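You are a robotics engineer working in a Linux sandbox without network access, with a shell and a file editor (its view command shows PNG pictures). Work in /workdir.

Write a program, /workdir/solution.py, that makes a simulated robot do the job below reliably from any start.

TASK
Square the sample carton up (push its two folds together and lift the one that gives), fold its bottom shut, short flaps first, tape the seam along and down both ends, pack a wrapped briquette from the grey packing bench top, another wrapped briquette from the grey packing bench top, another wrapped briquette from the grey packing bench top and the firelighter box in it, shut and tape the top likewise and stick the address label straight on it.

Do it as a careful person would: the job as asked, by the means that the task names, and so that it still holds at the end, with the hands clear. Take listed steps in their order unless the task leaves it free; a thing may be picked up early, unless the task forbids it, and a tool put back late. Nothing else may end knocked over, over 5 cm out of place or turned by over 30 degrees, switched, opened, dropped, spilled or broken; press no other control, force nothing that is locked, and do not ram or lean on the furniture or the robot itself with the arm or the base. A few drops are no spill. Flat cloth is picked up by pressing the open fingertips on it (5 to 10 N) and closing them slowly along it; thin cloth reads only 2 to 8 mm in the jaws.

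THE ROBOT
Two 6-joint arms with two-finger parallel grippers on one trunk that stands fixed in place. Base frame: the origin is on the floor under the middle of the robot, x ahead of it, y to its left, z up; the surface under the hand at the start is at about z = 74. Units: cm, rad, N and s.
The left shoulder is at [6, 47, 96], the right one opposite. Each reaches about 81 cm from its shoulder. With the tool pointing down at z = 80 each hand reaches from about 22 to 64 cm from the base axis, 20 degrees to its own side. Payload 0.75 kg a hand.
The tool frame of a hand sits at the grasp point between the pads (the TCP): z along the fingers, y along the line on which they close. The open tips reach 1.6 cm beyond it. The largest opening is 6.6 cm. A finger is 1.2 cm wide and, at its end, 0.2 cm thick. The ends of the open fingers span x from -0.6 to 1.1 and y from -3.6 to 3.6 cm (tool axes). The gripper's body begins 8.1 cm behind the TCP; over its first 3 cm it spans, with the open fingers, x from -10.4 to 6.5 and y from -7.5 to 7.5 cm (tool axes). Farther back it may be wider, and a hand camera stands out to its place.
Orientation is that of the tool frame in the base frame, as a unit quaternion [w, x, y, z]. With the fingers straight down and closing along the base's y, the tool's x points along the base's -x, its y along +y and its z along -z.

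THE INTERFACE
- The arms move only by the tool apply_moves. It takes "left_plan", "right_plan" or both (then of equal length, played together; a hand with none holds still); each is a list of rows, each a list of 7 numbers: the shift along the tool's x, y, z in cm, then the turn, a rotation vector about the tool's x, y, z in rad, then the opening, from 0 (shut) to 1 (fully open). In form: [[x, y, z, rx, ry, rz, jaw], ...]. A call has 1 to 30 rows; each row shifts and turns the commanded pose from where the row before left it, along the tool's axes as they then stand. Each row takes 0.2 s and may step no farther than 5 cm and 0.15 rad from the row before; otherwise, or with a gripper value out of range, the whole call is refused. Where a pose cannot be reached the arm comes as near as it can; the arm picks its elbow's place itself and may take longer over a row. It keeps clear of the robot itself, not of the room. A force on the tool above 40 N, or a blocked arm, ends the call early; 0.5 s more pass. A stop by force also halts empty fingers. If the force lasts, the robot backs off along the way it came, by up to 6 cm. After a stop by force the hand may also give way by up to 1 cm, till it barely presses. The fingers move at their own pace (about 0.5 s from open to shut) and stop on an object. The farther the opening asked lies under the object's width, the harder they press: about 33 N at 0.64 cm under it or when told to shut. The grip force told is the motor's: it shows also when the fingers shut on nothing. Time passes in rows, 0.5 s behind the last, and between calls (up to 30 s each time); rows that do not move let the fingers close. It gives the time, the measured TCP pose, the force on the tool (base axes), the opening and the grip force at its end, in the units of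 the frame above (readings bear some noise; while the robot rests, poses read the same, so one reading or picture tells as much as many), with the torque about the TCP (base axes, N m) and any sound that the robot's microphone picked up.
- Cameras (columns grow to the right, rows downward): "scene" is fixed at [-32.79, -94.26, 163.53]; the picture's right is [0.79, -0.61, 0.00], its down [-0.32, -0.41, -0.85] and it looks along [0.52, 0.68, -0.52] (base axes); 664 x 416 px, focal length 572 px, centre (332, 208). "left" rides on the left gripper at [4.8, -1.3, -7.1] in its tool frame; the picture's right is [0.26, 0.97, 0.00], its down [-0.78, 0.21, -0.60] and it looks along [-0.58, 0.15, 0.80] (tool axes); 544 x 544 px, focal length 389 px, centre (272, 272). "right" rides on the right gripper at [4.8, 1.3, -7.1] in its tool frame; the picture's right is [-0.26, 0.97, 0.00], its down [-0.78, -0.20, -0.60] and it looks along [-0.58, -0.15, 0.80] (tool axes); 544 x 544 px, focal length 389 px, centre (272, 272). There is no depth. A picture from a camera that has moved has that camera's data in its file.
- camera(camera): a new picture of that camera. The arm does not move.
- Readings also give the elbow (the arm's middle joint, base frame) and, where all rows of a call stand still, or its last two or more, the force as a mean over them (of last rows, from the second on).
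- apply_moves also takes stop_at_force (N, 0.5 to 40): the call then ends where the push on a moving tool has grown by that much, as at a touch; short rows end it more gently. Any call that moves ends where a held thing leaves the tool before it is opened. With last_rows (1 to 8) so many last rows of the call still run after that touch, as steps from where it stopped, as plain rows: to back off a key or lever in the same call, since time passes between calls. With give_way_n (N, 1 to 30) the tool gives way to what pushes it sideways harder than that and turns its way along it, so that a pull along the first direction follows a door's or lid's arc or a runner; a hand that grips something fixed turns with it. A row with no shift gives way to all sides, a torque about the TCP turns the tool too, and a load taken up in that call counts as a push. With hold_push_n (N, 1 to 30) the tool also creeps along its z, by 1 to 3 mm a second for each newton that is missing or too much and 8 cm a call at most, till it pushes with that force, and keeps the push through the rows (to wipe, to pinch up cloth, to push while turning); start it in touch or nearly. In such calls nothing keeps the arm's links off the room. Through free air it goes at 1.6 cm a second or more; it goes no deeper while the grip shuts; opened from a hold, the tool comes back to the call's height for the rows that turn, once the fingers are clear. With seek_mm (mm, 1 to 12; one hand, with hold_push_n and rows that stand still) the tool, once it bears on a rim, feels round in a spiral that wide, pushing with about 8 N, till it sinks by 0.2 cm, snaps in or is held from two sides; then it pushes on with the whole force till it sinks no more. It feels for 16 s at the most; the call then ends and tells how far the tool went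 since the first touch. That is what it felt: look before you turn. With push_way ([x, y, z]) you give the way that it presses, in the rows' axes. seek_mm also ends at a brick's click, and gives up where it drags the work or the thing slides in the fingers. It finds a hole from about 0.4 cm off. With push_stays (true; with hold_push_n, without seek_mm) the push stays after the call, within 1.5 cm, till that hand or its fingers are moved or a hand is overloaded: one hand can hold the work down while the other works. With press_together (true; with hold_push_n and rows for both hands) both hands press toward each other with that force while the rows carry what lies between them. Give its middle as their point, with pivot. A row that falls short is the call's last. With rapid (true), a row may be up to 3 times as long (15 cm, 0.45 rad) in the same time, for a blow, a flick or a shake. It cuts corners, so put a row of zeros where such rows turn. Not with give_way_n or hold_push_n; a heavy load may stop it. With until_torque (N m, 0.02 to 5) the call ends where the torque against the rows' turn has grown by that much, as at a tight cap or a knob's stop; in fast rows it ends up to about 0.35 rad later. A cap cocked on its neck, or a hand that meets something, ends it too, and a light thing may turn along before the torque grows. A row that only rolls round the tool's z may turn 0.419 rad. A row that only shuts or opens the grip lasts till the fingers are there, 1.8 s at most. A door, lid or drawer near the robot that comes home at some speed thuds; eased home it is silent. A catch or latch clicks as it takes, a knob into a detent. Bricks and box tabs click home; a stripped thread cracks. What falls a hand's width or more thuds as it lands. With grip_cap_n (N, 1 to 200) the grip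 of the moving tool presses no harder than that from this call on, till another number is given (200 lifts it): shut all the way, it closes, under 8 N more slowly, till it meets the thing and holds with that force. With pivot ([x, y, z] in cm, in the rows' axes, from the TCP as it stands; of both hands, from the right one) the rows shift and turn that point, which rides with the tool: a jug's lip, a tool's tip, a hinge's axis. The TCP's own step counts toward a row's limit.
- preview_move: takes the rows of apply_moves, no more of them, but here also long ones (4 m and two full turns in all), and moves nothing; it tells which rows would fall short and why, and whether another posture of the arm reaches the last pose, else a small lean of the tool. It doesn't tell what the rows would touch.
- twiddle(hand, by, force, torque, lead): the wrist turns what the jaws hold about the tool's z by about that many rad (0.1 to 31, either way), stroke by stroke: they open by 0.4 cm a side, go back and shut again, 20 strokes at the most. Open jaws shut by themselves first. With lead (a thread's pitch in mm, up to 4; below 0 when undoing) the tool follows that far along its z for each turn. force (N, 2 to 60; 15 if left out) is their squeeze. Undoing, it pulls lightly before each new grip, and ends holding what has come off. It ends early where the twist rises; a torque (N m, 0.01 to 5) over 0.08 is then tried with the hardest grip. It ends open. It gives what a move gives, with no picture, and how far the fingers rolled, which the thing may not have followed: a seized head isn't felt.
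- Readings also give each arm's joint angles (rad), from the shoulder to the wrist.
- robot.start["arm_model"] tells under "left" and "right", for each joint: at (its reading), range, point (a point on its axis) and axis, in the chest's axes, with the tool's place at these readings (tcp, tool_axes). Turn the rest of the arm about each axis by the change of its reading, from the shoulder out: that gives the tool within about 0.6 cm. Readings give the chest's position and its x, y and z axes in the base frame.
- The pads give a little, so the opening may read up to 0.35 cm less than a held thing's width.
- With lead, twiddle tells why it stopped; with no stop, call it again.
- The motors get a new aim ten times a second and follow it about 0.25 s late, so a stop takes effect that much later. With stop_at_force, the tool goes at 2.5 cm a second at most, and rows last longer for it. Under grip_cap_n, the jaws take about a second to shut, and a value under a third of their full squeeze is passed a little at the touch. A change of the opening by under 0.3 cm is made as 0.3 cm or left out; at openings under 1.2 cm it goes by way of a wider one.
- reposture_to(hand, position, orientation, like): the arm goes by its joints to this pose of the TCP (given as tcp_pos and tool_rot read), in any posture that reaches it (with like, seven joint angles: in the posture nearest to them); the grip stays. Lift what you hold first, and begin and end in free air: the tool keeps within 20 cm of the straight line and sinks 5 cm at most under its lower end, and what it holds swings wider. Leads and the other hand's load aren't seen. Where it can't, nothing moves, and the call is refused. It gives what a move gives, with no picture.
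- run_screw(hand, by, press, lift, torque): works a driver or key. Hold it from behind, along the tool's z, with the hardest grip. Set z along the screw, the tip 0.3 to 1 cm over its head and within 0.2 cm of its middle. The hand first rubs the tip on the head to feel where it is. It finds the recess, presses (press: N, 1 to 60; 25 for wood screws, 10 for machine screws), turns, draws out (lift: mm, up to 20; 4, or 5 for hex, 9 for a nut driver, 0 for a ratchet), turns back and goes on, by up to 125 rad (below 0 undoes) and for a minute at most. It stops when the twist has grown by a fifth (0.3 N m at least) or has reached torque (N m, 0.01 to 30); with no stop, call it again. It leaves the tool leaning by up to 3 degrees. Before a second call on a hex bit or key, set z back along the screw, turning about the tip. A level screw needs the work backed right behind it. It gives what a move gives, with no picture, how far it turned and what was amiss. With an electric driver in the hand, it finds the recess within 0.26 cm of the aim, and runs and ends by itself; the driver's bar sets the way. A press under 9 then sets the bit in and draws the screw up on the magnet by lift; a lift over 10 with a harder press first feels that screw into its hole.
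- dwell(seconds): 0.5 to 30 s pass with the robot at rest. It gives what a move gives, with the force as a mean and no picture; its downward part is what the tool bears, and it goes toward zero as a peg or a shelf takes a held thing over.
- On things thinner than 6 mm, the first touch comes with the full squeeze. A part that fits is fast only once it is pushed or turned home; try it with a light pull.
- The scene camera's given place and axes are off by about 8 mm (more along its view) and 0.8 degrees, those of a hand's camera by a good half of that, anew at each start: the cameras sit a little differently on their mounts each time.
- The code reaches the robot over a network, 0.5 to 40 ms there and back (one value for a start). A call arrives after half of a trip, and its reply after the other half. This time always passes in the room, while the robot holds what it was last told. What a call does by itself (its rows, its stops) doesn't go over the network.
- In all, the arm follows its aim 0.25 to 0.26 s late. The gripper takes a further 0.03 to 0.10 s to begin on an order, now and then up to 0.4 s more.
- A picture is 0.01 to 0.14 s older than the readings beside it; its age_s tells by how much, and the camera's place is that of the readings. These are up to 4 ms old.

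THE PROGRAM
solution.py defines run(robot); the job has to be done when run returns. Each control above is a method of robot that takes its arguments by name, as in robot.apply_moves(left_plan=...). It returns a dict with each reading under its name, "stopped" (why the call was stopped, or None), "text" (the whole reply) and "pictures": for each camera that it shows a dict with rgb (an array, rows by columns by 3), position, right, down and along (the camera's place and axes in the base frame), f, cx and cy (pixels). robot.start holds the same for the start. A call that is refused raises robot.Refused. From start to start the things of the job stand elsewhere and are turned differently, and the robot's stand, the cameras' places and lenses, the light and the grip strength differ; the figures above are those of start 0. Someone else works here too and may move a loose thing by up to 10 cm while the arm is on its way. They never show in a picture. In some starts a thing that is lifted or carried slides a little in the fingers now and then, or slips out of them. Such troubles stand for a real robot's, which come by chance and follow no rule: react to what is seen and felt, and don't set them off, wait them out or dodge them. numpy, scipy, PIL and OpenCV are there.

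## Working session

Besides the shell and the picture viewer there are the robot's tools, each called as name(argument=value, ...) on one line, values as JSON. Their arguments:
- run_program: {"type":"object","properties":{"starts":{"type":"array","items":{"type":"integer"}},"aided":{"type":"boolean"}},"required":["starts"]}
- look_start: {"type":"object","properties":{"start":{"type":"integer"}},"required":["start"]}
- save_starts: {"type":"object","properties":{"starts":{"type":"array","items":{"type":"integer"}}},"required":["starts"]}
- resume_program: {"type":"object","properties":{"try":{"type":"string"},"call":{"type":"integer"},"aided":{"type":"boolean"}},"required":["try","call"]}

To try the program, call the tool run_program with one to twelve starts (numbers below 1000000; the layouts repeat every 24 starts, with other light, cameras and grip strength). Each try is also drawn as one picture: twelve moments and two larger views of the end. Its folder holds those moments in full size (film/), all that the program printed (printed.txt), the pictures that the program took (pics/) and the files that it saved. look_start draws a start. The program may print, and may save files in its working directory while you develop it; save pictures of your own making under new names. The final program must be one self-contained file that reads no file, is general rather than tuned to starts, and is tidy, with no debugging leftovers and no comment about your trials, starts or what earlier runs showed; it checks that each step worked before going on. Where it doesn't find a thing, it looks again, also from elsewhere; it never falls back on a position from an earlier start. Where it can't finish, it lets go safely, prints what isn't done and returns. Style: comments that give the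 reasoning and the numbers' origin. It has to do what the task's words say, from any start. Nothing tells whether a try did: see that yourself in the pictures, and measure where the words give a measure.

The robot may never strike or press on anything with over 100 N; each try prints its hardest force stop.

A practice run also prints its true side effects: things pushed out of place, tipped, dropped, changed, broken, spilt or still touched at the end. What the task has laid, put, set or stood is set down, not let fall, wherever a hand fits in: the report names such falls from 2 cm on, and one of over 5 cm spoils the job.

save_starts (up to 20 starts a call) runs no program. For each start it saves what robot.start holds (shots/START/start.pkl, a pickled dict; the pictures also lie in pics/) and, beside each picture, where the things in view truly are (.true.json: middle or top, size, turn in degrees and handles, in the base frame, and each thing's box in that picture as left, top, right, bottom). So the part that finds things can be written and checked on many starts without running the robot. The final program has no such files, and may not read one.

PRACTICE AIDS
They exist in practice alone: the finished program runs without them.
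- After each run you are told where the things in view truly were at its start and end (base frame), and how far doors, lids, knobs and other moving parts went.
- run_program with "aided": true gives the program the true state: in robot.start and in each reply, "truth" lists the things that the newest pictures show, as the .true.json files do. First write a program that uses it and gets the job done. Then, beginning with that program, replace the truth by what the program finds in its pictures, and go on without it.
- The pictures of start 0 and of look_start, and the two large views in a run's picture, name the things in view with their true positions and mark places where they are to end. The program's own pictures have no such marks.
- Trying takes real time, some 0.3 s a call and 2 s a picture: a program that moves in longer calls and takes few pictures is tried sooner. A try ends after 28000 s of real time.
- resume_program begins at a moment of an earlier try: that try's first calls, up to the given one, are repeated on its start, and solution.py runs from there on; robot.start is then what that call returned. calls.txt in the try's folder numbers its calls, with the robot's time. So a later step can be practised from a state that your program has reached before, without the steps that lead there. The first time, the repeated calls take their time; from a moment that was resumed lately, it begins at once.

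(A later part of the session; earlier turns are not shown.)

```bash
cd /workdir && ls && wc -l src2/* && cat src2/j_job.py
```

```text
build.py
calfit.py
calfit2.py
d2.py
dev.py
dry.py
dry0.py
ed.py
exp
go
lg.py
m
mk.py
mont.py
pics
py
runs
servo.py
shots
show.py
sim.py
simall
solution.py
src
src2
src2_old
start0
tmp
   128 src2/a_geom.py
   176 src2/b_arm.py
   305 src2/c_bot.py
    72 src2/d_things.py
   188 src2/e_view.py
   192 src2/f_find.py
   147 src2/g_look.py
   176 src2/h_ways.py
   112 src2/i_hand.py
   474 src2/j_job.py
    65 src2/z_dev.py
  2035 total


# ----------------------------------------------------------------------------------------------
# The job, step by step. Each step begins from what is seen, so that it can be tried again.
# ----------------------------------------------------------------------------------------------

def apart(a, b):
    """How far two poses of the carton are apart: the shift plus the swing of its ends."""
    return norm((a.p - b.p)[:2]) + 15 * norm(a.x - b.x)


def sliding(start, goal, count=9):
    """Poses along the carton's straight way over the bench."""
    turn = bearing(goal.x) - bearing(start.x)
    return [Pose(start.p + t * (goal.p - start.p), about(Z, t * turn) @ start.R)
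            for t in np.linspace(0, 1, count)]


ATTEMPTS = 5
SQUARING_LEANS = list(itertools.product((23, 12), (12, 20, 28)))


class Job(Handler):
    def __init__(self, robot):
        super().__init__(robot)
        self.spot = None  # where the carton stands to be folded, taped and packed
        self.gun_home = None
        self.packed = []

    # -- making room

    def standing(self, up, spot=None):
        """The carton's pose at the work spot. Bottom up, it stands on its open top flaps."""
        spot = spot or self.spot
        return Pose(spot.p + (LID if up == TOP else LONG_HINGE + FLAP) * Z, axes(up * Z, x=spot.x))

    def choose_spot(self):
        """The work spot. At its best the seam points at the right shoulder, since that arm is stiff
        only lengthwise."""
        best, fixed = flat((38, 18), 63), self.boxes("carton", "robot", *GOODS)
        swing = vec(*itertools.product(range(-12, 13, 2), range(-14, 15, 2), (3, 7)))

        def worth(spot):
            plate = (spot @ (-28, 4.5, 0))[0] - PLATE  # where the gun's roll comes at the near end
            reach = 78.5 - norm((spot.p - self.arms["right"].shoulder)[:2])  # for folding flaps
            return min(plate, reach, box_distance(spot @ swing, fixed).min() / 2, 3) - .02 * apart(spot, best)

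        self.spot = max((flat((x, y), degrees) for x in range(max(34, int(self.front) + 10), 42)
                         for y in range(10, 29) for degrees in range(54, 73, 3)), key=worth)

    def slides(self, start, goal, ignore=GOODS):
        """Whether the flat carton's way is free. It passes under the robot's plate."""
        points = vec(*itertools.product(np.linspace(-18.5, 18.5, 11), [0], np.linspace(-12.7, 12.7, 9)))
        room = box_distance(np.array([pose @ points for pose in sliding(start, goal)]),
                            self.boxes("carton", "robot", *ignore)).min(1)
        return room.min() > min(room[0] - .1, 1)

    def squaring_room(self, pose, beat):
        carton = self.carton.at(pose)
        room = box_distance(carton.skewed(90).points(), self.boxes("carton", *GOODS)).min() - .7
        if room > beat:
            room = min(room, self.roomiest(SQUARING_LEANS, functools.partial(squaring_ways, carton), 1.3,
                                           beat, touch=("bench",), ignore=("carton", *GOODS))[0])
        return room

    def squaring_route(self):
        """Poses from where the flat carton lies to the nearest place where it can be squared."""
        now = self.carton.pose
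        # From these bearings both hands can take it on from there.
        most = self.squaring_room(now, -1) if 58 < bearing(now.x) < 98 else -1
        most, best = most + .9, [now] if most > -.4 else None
        places = [flat_carton(x, y, degrees).pose for x in range(33, 40) for y in range(12, 33, 2)
                  for degrees in (67, 74, 81, 88) if x > self.front + 8]
        # It may first be slid without turning: off what is in its way, into the right hand's reach.
        vias = [via for via in [now] + [Pose((x, y, now.p[2]), now.R) for x in range(29, 45, 3)
                                        for y in range(14, 41, 3)]
                if norm((via @ (-15, 0, -10) - self.arms["right"].shoulder)[:2]) < 69]
        for place in sorted(places, key=lambda place: apart(place, now)):
            room = self.squaring_room(place, most) if most < 1.3 else most
            for via in sorted(vias * int(room > most), key=lambda v: 2 * apart(v, now) + apart(v, place)):
                if self.slides(via, place) and self.slides(now, via):
                    most, best = room + .2, [now, place] if via is now else [now, via, place]
                    break
        if best is None:
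            raise Trouble("there is no place to square the carton")
        return best

    def clear(self, keep_out):
        """Move the goods out of the given boxes."""
        for name in sorted(GOODS, key=lambda name: self.things[name].p[1]):
            spheres = KINDS[name].spheres
            if (box_distance(self.things[name] @ spheres[:, :3], keep_out) < spheres[:, 3]).any():
                self.see(name, self.nearer_hand(name))
                self.shift(name, HANDS, self.places(name, self.things[name].p, keep_out))

    def drag(self, goal):
        """Slide the flat carton under the fingertips, as far as they get in one go.

        Turning it takes both hands, far apart.
        """
        now = self.carton.pose

        def way(hand, along, across, degrees, roll):
            spot = along * self.arms[hand].side, .9, across
            points = [pose @ spot for pose in sliding(now, goal, 5)]
            how = bearing(points[2] - self.arms[hand].shoulder), degrees, roll
            pull = 3 * unit(points[-1] - points[0])  # against the bench's friction
            return [poke(points[0] + 4 * Z, *how), poke(points[0], *how), poke(points[0], *how, -8 * Z),
                    *[poke(p, *how, pull - 8 * Z) for p in points], poke(points[-1], *how, -8 * Z),
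                    poke(points[-1], *how), poke(points[-1] + 4 * Z, *how)]

        def options(*alongs):
            return itertools.product(alongs, (0, -5, 5, -10), (10, 25, 40), (0, 90, -90))

        try:
            if norm(goal.x - now.x) > .05:
                hows = self.choose_pair("turn the carton", options(15), way, .7, poke=("carton", "bench"))
                ways = {hand: way(hand, *hows[hand]) for hand in HANDS}
            else:
                ways = self.plan("slide the carton", options(5, 0), lambda *how: {"left": way("left", *how)},
                                 .7, poke=("carton", "bench"))
        except Trouble:
            if apart(now, goal) < 5:
                raise
            return self.drag(sliding(now, goal)[5])
        self.begin(ways)
        self.note_carton(*map(self.carton.at, sliding(goal, now, 4)))
        self.go(step=.7, **{hand: way[1:] for hand, way in ways.items()})

    def make_room(self):
        self.gun_home = self.gun_home or self.things["tape gun"]
        self.choose_spot()
        for _ in range(6):
            self.see_carton()
            route = self.squaring_route()
            swept = sum(map(sliding, route, route[1:]), route)
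            self.clear([block(pose, (-20, -1, -14), (20, 9, 14)) for pose in swept]
                       + [block(route[-1], (-23, -1, -6), (0, 9, 6)),  # for the right fingers
                          block(self.spot, (-14, -15, 0), (14, 15, 9)),
                          block(self.gun_home, (-9, -9, -3), (25, 11, 3))])
            if len(route) == 1:
                return
            self.drag(route[1])
        raise Trouble("the flat carton does not slide to its place")

    # -- the carton

    def square(self):
        self.see_carton()
        if self.carton.skew < 80:
            before = self.carton
            ways = self.plan("square the carton", SQUARING_LEANS, functools.partial(squaring_ways, before),
                             1, -.6, touch=("bench",), ignore=("carton",))
            self.begin(ways)
            self.note_carton(*[before.skewed(skew) for skew in (88, 60, 30, 2)])
            self.go(step=.8, rest=5, **{hand: way[1:-6] for hand, way in ways.items()})
            self.go(step=.8, **{hand: way[-6:] for hand, way in ways.items()})
            self.see_carton()
        if self.carton.skew < 80:
            raise Trouble("the carton does not stay square")

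    def turning_ways(self, carton, up):
        if carton.up == up:
            degrees, options = 0, [(90 - 90 * up, slope, slope) for slope in (30, 20, 45, 55)]
        elif carton.up:
            degrees, options = -180, itertools.product((20, 0, 45, -20), (-40, -25), (40, 28, 50))
        else:
            degrees, options = 90, itertools.product((-90,), (35, 20, 50), (20, 5, -20))
        way = functools.partial(turning_way, carton, self.standing(up), degrees)
        both = self.choose_pair("turn the carton over", options, way, need=-.5, ignore=("carton",))
        return {hand: way(hand, *both[hand]) for hand in HANDS}

    def stand(self, up):
        """See that the carton stands at the work spot with this end up."""
        self.see_carton()
        if self.carton.up != up or apart(self.carton.pose, self.spot) > 3:
            ways = self.turning_ways(self.carton, up)
            self.begin(ways)
            self.note_carton(self.carton.at(self.standing(up)), self.carton)
            self.go(step=1, **{hand: way[1:] for hand, way in ways.items()})
            self.see_carton()
        if self.carton.up != up or apart(self.carton.pose, self.spot) > 5:
            raise Trouble("the carton does not stand where it was set")

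    def bend(self, flaps, *degrees):
        """Note the angles that some upper flaps may now have, the likeliest first."""
        guesses = [copy.deepcopy(self.carton) for _ in degrees]
        for guess, angle in zip(guesses, degrees):
            guess.flaps[guess.up][list(flaps)] = angle
        self.note_carton(*guesses)

    def fold_short(self, end):
        """Fold the short flaps in and crease them: if they spring back to under 79 degrees, their
        sides bar the long flaps. Only a bend to 135 degrees, held for a while, or more does that."""
        def way(hand, *how):
            return short_flap_way(self.carton, 1 if hand == "left" else 3, *how)

        self.stand(end)
        options = itertools.product((125, 117, 109, 102), (135, -135, 110, -110))
        hows = self.choose_pair("fold the short flaps", options, way, 1, -1, ignore=("carton",))
        self.follow({hand: way(hand, *hows[hand]) for hand in HANDS}, step=.7)
        self.bend((1, 3), 62, 0)
        self.see_carton()
        if min(self.carton.flaps[end][1::2]) < 40:
            raise Trouble("a short flap has stayed up")
        for i in (1, 3):
            self.crease(i)

    def crease(self, i):
        # The empty carton's flaps are pinched right against their walls. Over the goods they dip
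        # only so far, and are held there instead.
        empty = self.carton.up == BOTTOM
        stages = [(1.5, 6, OPEN)] + ([(1.5, -3.8, OPEN), (.8, -3.8, 3), (.15, -3.8, 0)] if empty else
                                     [(1.5, -2, OPEN), (-.2, -3.7, OPEN)])
        ways = self.plan("crease a flap", [(1,), (-1,)],
                         lambda way_round: {"left": crease_way(self.carton, i, way_round, stages)},
                         need=-1.5, touch=("carton",))
        self.follow(ways, step=.7, rest=4)
        for seconds in (1,) if empty else (20, 20):
            self.wait(seconds)
        self.go(step=.7, left=ways["left"][-2:0:-1] + ways["left"][1::-1])
        self.bend([i], 84)

    def long_flap(self, hand):
        """The number of the long flap on this hand's side."""
        return 2 * int((self.carton.pose.y @ self.carton.lid.y > 0) == (hand == "left"))

    def swing_long(self, hands, goal, seconds):
        """Swing the hands' long flaps to `goal` degrees. A hand that is left over backs the far wall.

        The creases take 6 to 9 N, under which the arms give way by centimetres. So the force is
        sent along with each aim, and corrected by how far the hand lags.
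        """
        carton, way = self.carton, np.sign(goal)
        flaps = {hand: self.long_flap(hand) for hand in hands}
        options = list(itertools.product((0, 20, -20, 35, -35, 50, -50, 62, -62), (0, 180, 90, -90)))
        ways, hows, extra = {}, {}, {hand: np.zeros(3) for hand in hands}
        for hand, i in flaps.items():
            hows[hand] = self.choose("fold a long flap", options,
                                     lambda *how: {hand: hook_way(carton, i, goal, *how)},
                                     .7, -1.5, touch=("carton",))
            ways[hand] = hook_way(carton, i, goal, *hows[hand])
        idle = OTHER[hands[0]]
        wall = carton.flap(carton.up, self.long_flap(idle), 0) - 5.5 * carton.pose.x

        def backing(depth, turn, degrees, roll, out=0.0, force=0.0):
            toward = bearing(carton.pose.p - self.arms[idle].shoulder) + turn
            return poke(wall @ (0, -.8 - out, -depth), toward, degrees, roll, force * wall.y)

        if idle not in hands:
            options = itertools.product((2, 4), (0, 25, -25, 40, -40, 55, -55, 80, -80), (55, 35, 70),
                                        (0, 90, -90))
            hows[idle] = self.choose("back the carton", options,
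                                     lambda *how: {idle: [backing(*how, 2.5), backing(*how)]},
                                     .1, -1, poke=("carton",))
            ways[idle] = [backing(*hows[idle], out) for out in (2.5, 2.5, 0, 2.5)]
        self.begin(ways)
        self.go(**{hand: ways[hand][1:3] for hand in HANDS})
        self.bend(flaps.values(), .55 * goal, .3 * goal, 0, -42)
        aims, done = {hand: ways[hand][2] for hand in hands}, 0
        count = math.ceil(max(abs(goal - carton.flaps[carton.up][list(flaps.values())])) / 8)
        for _ in range(2 * count + 4):
            if max(norm(self.lag(hand)) for hand in hands) < 1.1:
                done += 1
            if done > count + 1:
                break
            for hand, i in flaps.items():
                degrees = np.interp(done, (0, count), (carton.flaps[carton.up][i], goal))
                extra[hand] += self.needed_force(hand, 15) - aims[hand].push[:3]
                aims[hand] = hook(carton, i, way, degrees, *hows[hand], min(4 * done, 7))
                aims[hand].push[:3] += extra[hand]
            if idle not in hands:
                aims[idle] = backing(*hows[idle], 0, -.6 * aims[hands[0]].push[:3] @ wall.y)
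            self.go(step=.7, **aims)
        else:
            raise Trouble("a long flap is stuck")
        self.wait(seconds)
        self.go(step=.7, **{hand: ways[hand][-1] for hand in HANDS})

    def fold_long(self, end):
        """Held flat for 25 s, a long flap springs back only to 52 degrees. From 45 degrees on, one
        open hand can press both down."""
        self.stand(end)
        if min(self.carton.flaps[end]) < -15:  # they hang over the walls that are to be backed
            self.swing_long(HANDS, 30, .5)
            self.see_carton()
        for hand in HANDS[::-1]:
            if self.carton.flaps[end][self.long_flap(hand)] < 44:
                self.swing_long([hand], 92, 25)
                self.see_carton()
            if self.carton.flaps[end][self.long_flap(hand)] < 44:
                raise Trouble("a long flap has not folded")

    def open_top(self):
        self.stand(TOP)
        self.swing_long(HANDS, -85, .5)
        self.see_carton()
        if max(self.carton.flaps[TOP][::2]) > -25:
            raise Trouble("a long flap has not opened out")

    # -- taping

    def hold_seam(self):
        """Press both long flaps down with the right hand's open fingers, near its end of the seam."""
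        lid = self.carton.lid

        def ways(degrees):
            return {"right": [Aim(placed(lean(lid.x, degrees), HEEL, lid @ (-8, 0, up)), gap, -force * Z)
                              for up, gap, force in ((9, OPEN, 0), (3, OPEN, 5), (0, 4.6, 10), (0, 4.6, 17))]}

        self.follow(self.plan("hold the flaps", [(48,), (52,)], ways, ignore=("carton",)), step=.7)
        self.bend(range(4), 90)

    def hold_side(self):
        """Press the carton on the bench beside the gun's lane, so that the roller cannot push it."""
        lid = self.carton.lid

        def ways(along, turn, degrees, roll):
            return {"right": [poke(lid @ (along, -6.2, up), bearing(lid.x) + turn, degrees, roll, -force * Z)
                              for up, force in ((3.5, 0), (.5, 0), (.5, 15))]}

        options = itertools.product((-4, -7), (60, 45, 30), (40, 50), (0, 45, -45, 90, -90))
        with self.keeping_out(block(lid, (-24, -3.5, -6), (20, 3.5, 32))):
            chosen = self.plan("hold the carton", options, ways, .6, -1, touch=("carton",))
        self.follow(chosen, step=.7)

    def release_carton(self):
        self.go(step=1, right=[self.aim("right"), self.aim("right") + 6 * Z])

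    def take_gun(self):
        if "left" not in self.held:
            self.see("tape gun", "left")
            self.pick("left", "tape gun", GUN_HOLD)

    def roll_tape(self, track):
        lid, in_hand = self.carton.lid, self.held["left"][1].pose.inv()
        self.begin({"left": gun_way(lid, in_hand, track + AWAY)})
        self.check_hold("left")
        self.wait(.5)
        in_hand = fit_held_gun(self.shoot("left"), in_hand)
        self.held["left"] = "tape gun", Aim(in_hand.inv()), self.gun_home
        self.go(step=.7, left=gun_way(lid, in_hand, track))
        # Tilting the gun back brings its blade onto the tape, at about 42 degrees.
        for tilt in range(50, 26, -3):
            self.go(step=.7, left=gun_way(lid, in_hand, [(END, track[-1][1], tilt, -3, 0)]))
            if "snap" in self.heard:
                break
        self.go(step=.7, left=gun_way(lid, in_hand, AWAY))

    def tack(self, end):
        """One hand cannot hold the flaps shut and keep out of the gun's lane as well. So a first
        piece of tape, over the seam's far half, holds them for the long one."""
        self.stand(end)
        self.hold_seam()
        self.see_carton()
        self.take_gun()
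        self.roll_tape(TACK)
        self.release_carton()
        self.bend((0, 2), 90, 55)
        self.see_carton()
        if min(self.carton.flaps[end]) < 80:
            raise Trouble("the tape does not hold the flaps")

    def tape(self, end):
        self.see_carton()
        self.take_gun()
        self.hold_side()
        self.roll_tape(STRIP)
        self.release_carton()
        self.put("left", self.gun_home)
        self.note_carton(self.carton)
        if not taped(self.see_carton(), self.carton.lid):
            raise Trouble("the tape is not all along the seam and down both ends")

    # -- packing

    def pack(self, n):
        """Only the left hand reaches into the carton; the right lays out for it what is too far."""
        waiting = [name for name in (GOODS[:3] if n < 3 else GOODS) if name not in self.packed]
        name = max(waiting, key=lambda name: self.things[name].p[1] if name in self.things else -99)
        self.stand(TOP)
        ways = functools.partial(packing_ways, self.carton.lid, n)
        # Inside the carton the gripper's mount has to lean out over a long wall.
        rooms = [self.roomiest([(hold, 90), (hold, -90)], ways, 1, -.3, poke=("bench", "carton"))
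                 for hold in all_holds(name, ((20, 3), (15, 2.5), (20, 2.5), (15, 2)), [0])]
        options = [option for _, option in sorted(rooms, key=lambda found: -found[0]) if option]

        def first_fit(pose):
            return next((option for option in options if self.fits("left", name, pose, option[0])), None)

        self.see(name, self.nearer_hand(name))
        if not first_fit(self.things[name]):
            self.shift(name, HANDS, (place for place in self.places(name, vec(29, 0, 0), [])
                                         if first_fit(place - .7 * Y) and first_fit(place + .7 * Y)))
            self.see(name, "left")
        if not first_fit(self.things[name]):
            raise Trouble(f"the left hand cannot take the {name}")
        hold, way_round = first_fit(self.things[name])
        way = ways(hold, way_round)["left"]
        self.pick("left", name, hold)
        self.follow({"left": way}, step=1, turn=.05, rest=3)
        self.check_hold("left")
        self.let_go("left", .8)
        self.packed.append(name)
        self.go(step=1, left=[way[-1].pose.back(4), way[0].pose])
        self.note_carton(self.carton)

    # -- the label

    def label(self):
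        self.see_carton()
        self.see("label", self.nearer_hand("label"))
        label, lid = self.things["label"], self.carton.lid

        def laying(hand, way_round, turn, across):
            # The leaflet shows it lengthwise on one long flap; this keeps 1 cm to the edge.
            return {hand: laying_way(lid @ flat((0, across), turn, 0), way_round)}

        options = [(hand, way_round, turn, across) for hand in HANDS[::-1] for way_round in (-1, 1)
                   if self.rate({hand: peeling_way(label, way_round)}, touch=("label",))[0] > 0
                   for turn in (0, 180) for across in (3, -3)]
        hand, way_round, turn, across = option = self.choose("take the label", options, laying, .5, -.5,
                                                             touch=("carton",))
        way = peeling_way(label, way_round)
        self.begin({hand: way})
        self.go(step=.7, rest=2, **{hand: way[1]})
        self.grip(hand, 0)
        self.go(step=.5, **{hand: way[2:]})
        self.burden(hand, "label", nip(Pose(), way_round))
        way = laying(*option)[hand]
        self.begin({hand: way})
        self.go(step=.5, rest=2, **{hand: way[1:-3]})
        self.burden(hand)
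        self.go(rest=3, **{hand: way[-3]})
        self.go(step=.5, **{hand: way[-2:]})

    def press_label(self):
        lid = self.carton.lid
        view = self.look("left", lid.p, lid @ (0, 8, 25))
        label = STUCK_LABEL.find([view], norm((MAP - lid.p)[..., :2]) < 8)
        if label is None:
            raise Trouble("the label is not to be seen on the carton")

        def ways(turn):
            return {"left": [Aim(placed(lean(turn * label.x, 0), BALL, label @ (along, 0, up)), gap, -force * Z)
                             for along, gap in ((0, 0), (0, 5.4), (2.3, 2), (4.6, 5.4), (-2.3, 2), (-4.6, 5.4))
                             for up, force in ((2.5, 0), (.5, 0), (.5, 12), (.5, 12), (.5, 12), (.5, 0), (2.5, 0))]}

        self.follow(self.plan("press the label on", [(1,), (-1,)], ways, touch=("carton",)), step=.7)

    # -- the whole

    def steps(self):
        def shut(end, name):
            return [(f"fold the {name}'s short flaps", self.fold_short, end),
                    (f"fold the {name}'s long flaps", self.fold_long, end),
                    (f"tack the {name} shut", self.tack, end), (f"tape the {name}", self.tape, end)]

        return [("find the things", self.survey), ("make room", self.make_room),
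                ("square the carton", self.square), *shut(BOTTOM, "bottom"),
                ("turn the carton over and open its top", self.open_top),
                *[(f"pack the {name}", self.pack, n) for n, name in enumerate(GOODS)],
                *shut(TOP, "top"), ("lay the label on", self.label), ("press it on", self.press_label)]

    def attempt(self, what, step, *args):
        for _ in range(ATTEMPTS):
            try:
                step(*args)
                return True
            except (Trouble, self.robot.Refused) as trouble:
                print(f"Trying to {what}: {trouble}.")
                with contextlib.suppress(Trouble, self.robot.Refused):
                    self.recover()
        return False
```

```bash
cd /workdir && cat src2/h_ways.py src2/i_hand.py
```

```text
# ----------------------------------------------------------------------------------------------
# Ways of the hands on the carton. All angles are in degrees.
# ----------------------------------------------------------------------------------------------

BALL = FINGER[0, :3] * vec(1, 0, 1)  # the middle of the shut fingertips' round end
TOE, HEEL = vec(-.3, 0, 1.6), vec(.8, 0, 1.6)  # the tips' edges; the heel is on the camera's side


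def lean(toward, degrees):
    """Tool axes with the fingers leaning from straight down, and the camera underneath."""
    return axes(toward * sin(degrees) - Z * cos(degrees), y=np.cross(Z, toward))


def poke(point, toward, degrees, roll, force=(0, 0, 0)):
    """The aim that has the shut fingertips at a point."""
    return Aim(placed(lean(heading(toward), degrees) @ about(Z, roll), BALL, point), 0, force)


def squaring_ways(carton, *first_leans):
    """Each hand sets both fingertips against a fold; the right fold is the one that gives.

    The creases keep only a little over half of a bend, so the carton is rocked onto its lower
    crease and pushed on to 156 degrees. Each stage is the skew, then (along, up, lean) for each
    hand. The fingers taper by 20 degrees, so at that lean their side is upright.
    """
    def rocked(skew, rock, left, right, spare=.2):
        return (skew, (LENGTH * (cos(rock) - .5) + spare, LENGTH * sin(rock) + .2, left),
                (-LENGTH / 2 - WIDTH * cos(skew - rock) - spare, WIDTH * sin(skew - rock) - .7, right))

    fold, up = LENGTH / 2 + WIDTH / 2 * cos(carton.skew), max(WIDTH * sin(carton.skew) - .7, .1)
    stop = (fold + .6, .05, 0)
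    stages = [(180, (fold + .9, 5, 0), (-fold - 1.2, up + 5, 0)), (180, stop, (-fold - 1.2, up, 0)),
              (5, stop, (-16.3, .1, 0)), (20, stop, (-14.9, 6, 0)), (36, stop, (-13.9, 9.5, 0)),
              rocked(53, 8, 30, 18), rocked(80, 18, 40, 30), rocked(100, 23, 48, 35),
              rocked(116, 26, 48, 35), rocked(126, 36, 50, 40), rocked(136, 46, 52, 45),
              *[rocked(90 + rock, rock, 52, 48) for rock in (56, 66, 56, 41, 25)],
              rocked(100, 10, 50, 40), rocked(92, 2, 50, 40, 2.5), rocked(98, 8, 50, 40, 4)]
    middle, x = flat(carton.pose.p, 0).p + .35 * Z, carton.pose.x
    return {hand: [Aim(placed(lean(-side * x, max(tilt, first)), TOE,
                              middle + along * x + up * Z), OPEN)
                   for along, up, tilt in (stage[side] for stage in stages if stage[0] > carton.skew)]
            for hand, side, first in zip(HANDS, (1, -1), first_leans)}


def turning_way(carton, goal, degrees, hand, spin_, first, last):
    """One hand's part in lifting the carton between its short walls and rolling it to `goal`.

    The open fingertips press with 10 N, enough for the packed carton's 4.5 N. They stand `spin_`
    round from the walls' level, and rock on the wall from the `first` slope to the `last`, which
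    keeps the hand above the bench at both ends.
    """
    side, start, up = 1 if hand == "left" else -1, carton.pose, about(X, spin_) @ Z
    rest, outline = rotvec(goal.R @ (start.R @ about(X, degrees)).T), carton.at(Pose()).points()

    def hold(pose, t, out=0.0, force=0):
        slope = first + (last - first) * t
        R = axes(-side * X * cos(slope) - up * sin(slope), x=-up)
        on_wall = placed(R, TOE if slope > 0 else HEEL, side * (LENGTH / 2 + BOARD + out) * X)
        return Aim(pose @ on_wall, OPEN, -side * force * pose.x)

    way = [hold(start, 0, 2.5), hold(start, 0), hold(start, 0, force=10)]
    for t in np.linspace(0, 1, max(abs(degrees) // 15, 2) + 1):
        pose = Pose(start.p + (goal.p - start.p) * t, rot(rest * t) @ start.R @ about(X, degrees * t))
        lift = BENCH + 1.7 - (pose @ outline)[:, 2].min()
        if abs(degrees) > 90:  # the gripper's mount swings through underneath
            lift = max(lift, BENCH + 14 * min(1, 1.5 - t) - pose.p[2])
        way.append(hold(pose + lift * Z, t, force=10))
    return way + [hold(goal, 1, force=10), hold(goal, 1), hold(goal, 1, 2.5)]


def short_flap_way(carton, i, most, roll):
    """Push a short flap in, halfway up, and follow it back. The hand steepens as the flap dips."""
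    inward = bearing(carton.wall(i)[0].y)
    way = [poke(carton.flap(carton.up, i, a) @ (0, -.8, 4), inward, np.interp(a, (0, most), (50, 151 - most)), roll)
           for a in (-25, 0, 20, 45, 70, 90, 101, most, 101, 90, 70, 50)]
    return way + [way[-1].pose.back(4) + 3 * Z]


def crease_way(carton, i, way_round, stages):
    """The jaws astride a short wall, the inner one on its flap. Stages: (inward, up, opening).

    Leaning by 11 degrees lifts the gripper's mount over the long flap.
    """
    frame = carton.wall(i)[0]
    R = axes(-Z, y=way_round * frame.y) @ about(Y, -11)
    crease = frame.p + SHORT_HINGE * Z - 1.6 * unit(R[:, 0] * vec(1, 1, 0))
    return [Aim(placed(R, (TOE + HEEL) / 2, crease + inward * frame.y + up * Z), gap)
            for inward, up, gap in stages]


def hook(carton, i, way, degrees, slant, roll, force=0):
    """The shut fingers lie over a long flap's edge to draw it in (way 1) or out (-1).

    They meet an upright flap with their slope, so that part of the force goes down into the bench
    and the light carton does not slide. `slant` turns them in that slope's plane.
    """
    ahead, bent = way * carton.wall(i)[0].y, way * degrees
    slope = np.clip(bent + 40, 0, 38 if way > 0 else 25)
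    tilt, between = slope - (24 if roll % 180 else 20), max(slope - bent, 0)  # the fingers' tapers
    R = about(ahead * cos(slope) - Z * sin(slope), slant) @ lean(-ahead, tilt) @ about(Z, roll)
    flap = carton.flap(carton.up, i, degrees)
    off = .65 + (FLAP - 5.8) * math.tan(math.radians(min(between, 45)))
    point = flap @ (0, -BOARD / 2 - way * off, 5.8) - 5.5 * carton.pose.x  # where both hands reach
    return Aim(placed(R, BALL, point), 0, force * (way * flap.y * cos(between) - flap.z * sin(between)))


def hook_way(carton, i, goal, slant, roll):
    now, way = carton.flaps[carton.up][i], np.sign(goal)
    aims = [hook(carton, i, way, a, slant, roll) for a in (now - 18 * way, *np.linspace(now, goal, 9))]
    return [Aim(aims[0].pose + 4 * Z, 0), *aims, aims[-1].pose + 8 * Z]


def packing_ways(lid, n, hold, way_round):
    """The goods go side by side across the floor, which leaves the short flaps room to dip.

    Upright, the gripper's rail fits only over the middle 6 cm. So the briquettes go down there and
    are swung along the floor, each pushing the one before on. Stages: (along, up, roll).
    """
    down, there = (((2, 3.5, 0), (5.5, 2.6, 20)), ((-1.5, 3.2, 0), (3.8, 2.6, 10)),
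                   ((-3.5, 3.2, -8), (-.3, 2.3, 0)), ((-5.8, 4, -20), (-5.8, 3, -20)))[n]
    return {"left": [Aim(lid @ Pose((along, 0, up - 2 * LID), about(Y, -roll) @ about(Z, way_round)) @ hold.pose, 0)
                     for along, up, roll in ((down[0], 20, down[2]), down, there)]}


# The gun is held across the handle, next to its head, which is as near as the fingers get to its
# weight (3.5 N). The roller's radius is 1.15 cm.
GUN_HOLD = Aim(Pose((6, 0, 1), lean(-X, -3)), 5.5)
GUN_ROLLER, GUN_MIDDLE = vec(23.1, -3.7, 0), vec(11.5, 1, 0)
# The roller's tracks, as (along the seam, above its height on the lid, the gun's tilt ahead, force
# along, force up). Tape sticks from about 5 N on, and takes 1 N to unroll. The leaflet shows it
# 5 cm down each end.
END = LENGTH / 2 + BOARD + 1.15
TACK = ((-1, 4, 25, 0, 0), (-1, 0, 25, 0, 0), (-1, 0, 25, 0, -7), (9, 0, 25, 0, -6),
        (11.3, 0, 30, 0, -4), (12.4, -.2, 45, 0, -3), (13, -1.2, 55, -1, -2), (END, -2.2, 60, -3, 0),
        (END, -4.2, 60, -5, 0), (END, -6.4, 60, -5, 0))
STRIP = ((-13.6, 4, -35, 0, 0), (-13.6, -7.2, -35, 0, 0), (-END, -7.2, -35, 0, 0),
         (-END, -7.2, -35, 6.5, 0), (-END, -1.7, -35, 6, 1), (-12.6, -1.7, -35, 0, 1),
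         (-12.8, .8, -20, 0, 1), (-10.3, .8, 0, 1, 0), (-10.3, 0, 0, 1, 0), (-10.3, 0, 0, 1, -8),
         (-3, 0, 10, 1, -8), (10.5, 0, 10, 1, -8), (10.5, 0, 10, 1, 0), (13.5, .5, 30, 1, 0),
         (13.5, .3, 62, 1, 0), (13.3, -2.2, 64, 0, -1), (END, -2.2, 64, 0, -1),
         (END, -2.2, 64, -6, -1), (END, -7, 64, -6, -1))
AWAY = ((16, -6.7, 45, 0, 0), (18, 6, 45, 0, 0))


def gun_way(lid, in_hand, track):
    """The left hand's way for a track of the roller; in_hand is the gun's pose in the tool frame."""
    way = []
    for along, up, tilt, push, lift in track:
        gun = placed(about(lid.y, tilt) @ axes(lid.y, x=-Z), GUN_ROLLER, lid @ (along, 0, up + 1.15))
        tool = gun @ in_hand.inv()
        aim = Aim(tool, 0, push * lid.x + lift * Z, in_hand @ GUN_ROLLER)
        aim.push += Aim(tool, 0, 3.5 * Z, in_hand @ GUN_MIDDLE).push
        # The pads twist by 3.5 degrees for each N m.
        aim.pose = tool.turned(about(lid.y, .035 * aim.push[3:] @ lid.y), tool.p)
        way.append(aim)
    return way


def nip(label, way_round, along=0.0, up=0.0, slope=20, gap=None):
    """The fingertips above and below a label's pose, 1 cm in from its end."""
    R = axes(label.x * cos(slope) - Z * sin(slope), y=way_round * Z)
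    return Aim(placed(R, (TOE + HEEL) / 2, label @ (along - 4.7, 0, up)), gap)


def peeling_way(label, way_round):
    return [nip(label, way_round, -2.8, 1, gap=3), nip(label, way_round),
            *[nip(label, way_round, *at, gap=0) for at in ((0, 2.5), (-1, 4), (-3, 6), (-5, 9))]]


def laying_way(label, way_round):
    """The label hangs by 34 degrees, so its far end sticks first; the hand swings down round that."""
    return [*[nip(label, way_round, *at, gap=0) for at in
              ((1.7, 10), (1.7, 6.5), (1.5, 5), (.7, 3.5, 22), (.2, 2, 25), (0, 1, 27))],
            *[nip(label, way_round, *at, 27, 1.2) for at in ((0, 1.3), (-5.3, 1.3), (-6, 5))]]


# ----------------------------------------------------------------------------------------------
# Picking things up and setting them down
# ----------------------------------------------------------------------------------------------

def holds(degrees, along, roll, gap):
    """Aims on a briquette or the box, both ways round: leaning along it, off its middle, rolled."""
    return [Aim(Pose(R=about(X, roll)) @ Pose((side * along, 0, .7), lean(side * X, degrees)), gap)
            for side in (1, -1)]


def all_holds(name, leans, rolls):
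    """Where the fully open jaws have no room, 1.4 cm more than the thing's width must do."""
    return [hold for gap in (OPEN, KINDS[name].width + 1.4) for roll in rolls for grasp in leans
            for hold in holds(*grasp, roll, gap)]


def grasp_way(pose, hold):
    return [Aim(pose @ hold.pose + up * Z, hold.gap) for up in (7, 0)]


class Handler(Looker):
    def __init__(self, robot):
        super().__init__(robot)
        self.held = {}  # for each hand that holds a thing: its name, the hold, where it came from

    def burden(self, hand, name=None, hold=None):
        """Count a thing in with a hand's hull, or with no name take it off."""
        spheres = np.zeros((0, 4)) if name is None else KINDS[name].spheres
        centres = (hold.pose if hold else Pose()).inv() @ spheres[:, :3]
        self.arms[hand].load = np.column_stack([centres, spheres[:, 3]])

    def fits(self, hand, name, pose, hold):
        """Whether the hand has room to take a thing at this pose, or to let go of it."""
        ways = {hand: grasp_way(pose, hold)}
        return self.rate(ways, .4, ignore=(name,), poke=("bench",))[0] > .4

    def check_hold(self, hand):
        name = self.held[hand][0]
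        if abs(self.opening(hand) - KINDS[name].width) > .7:
            raise Trouble(f"the {name} is not in the hand")

    def pick(self, hand, name, hold):
        kind, pose = KINDS[name], self.things[name]
        self.begin({hand: grasp_way(pose, hold)})
        self.wait(.5)
        now, share = kind.refine([self.shoot(hand)], pose.p, bearing(pose.x))
        if share < .3 or norm(now.p - pose.p) > 1.5:
            raise Trouble(f"the {name} is no longer where it was")
        self.go(step=1.5, rest=2, **{hand: now @ hold.pose})
        self.held[hand] = name, hold, now
        self.grip(hand, 0)
        self.check_hold(hand)
        self.note(name, None)
        self.burden(hand, name, hold)
        self.go(step=1, **{hand: now @ hold.pose + 7 * Z})
        self.check_hold(hand)

    def let_go(self, hand, spare):
        """Open by just so much, lest a finger push the thing or its neighbours."""
        name = self.held.pop(hand)[0]
        self.burden(hand)
        self.grip(hand, min(KINDS[name].width + spare, OPEN))

    def put(self, hand, pose):
        name, hold, _ = self.held[hand]
        self.follow({hand: grasp_way(pose + .1 * Z, Aim(hold.pose))}, step=1.2, rest=2)
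        self.check_hold(hand)
        self.let_go(hand, 1.4)
        self.note(name, pose)
        self.go(**{hand: self.aim(hand) + 7 * Z})

    def places(self, name, near, keep_out):
        """Free places for a thing, the nearest first, well inside the bench since it may roll."""
        free = self.usable & (MAP[..., 0] > self.front + 2.5) & away_from(self.boxes(name) + keep_out, 4.6)
        cells = MAP[::3, ::3][(free & (MAP[..., 0] > self.front + 6))[::3, ::3]]
        for p in cells[np.argsort(norm(cells - near * vec(1, 1, 0)))]:
            for degrees in (-30, 0, -60, 30):
                ends = np.int32((p + np.outer((-1, 1), 4 * heading(degrees)) - MAP[0, 0]) / CELL + .5)
                if (ends[:, :2] < free.shape).all() and free[ends[:, 0], ends[:, 1]].all():
                    yield flat(p, degrees, KINDS[name].z)

    def shift(self, name, hands, places):
        """Move a thing to the first of the places at which one of the hands can set it down."""
        options = all_holds(name, ((0, 0), (15, 0), (30, 0), (15, -3), (15, 3)), (0, 10, -10, 20, -20))
        grasps = [(hand, hold) for hand in hands for hold in itertools.islice(
            (hold for hold in options if self.fits(hand, name, self.things[name], hold)), 6)]
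        for place in places if grasps else ():
            for (hand, hold), pose in itertools.product(grasps, (place, place @ Pose(R=about(Z, 180)))):
                if norm((pose.p - self.arms[hand].shoulder)[:2]) < 58 and self.fits(hand, name, pose, hold):
                    self.pick(hand, name, hold)
                    return self.put(hand, pose)
        raise Trouble(f"there is no room to move the {name}")

    def nearer_hand(self, name):
        return "left" if name in self.things and self.things[name].p[1] > 0 else "right"

    def recover(self):
        """After trouble: stop pressing, put back what is held, and get the hands clear."""
        for hand in HANDS:
            self.settle(hand)
        for hand, (name, hold, origin) in list(self.held.items()):
            try:
                self.check_hold(hand)
            except Trouble:  # it will be looked for under the hand
                self.let_go(hand, OPEN)
                self.note(name, flat((self.where(hand) @ hold.pose.inv()).p, bearing(origin.x), origin.p[2]))
            else:
                self.put(hand, origin)
        for hand in HANDS:
            self.retreat(hand)
```

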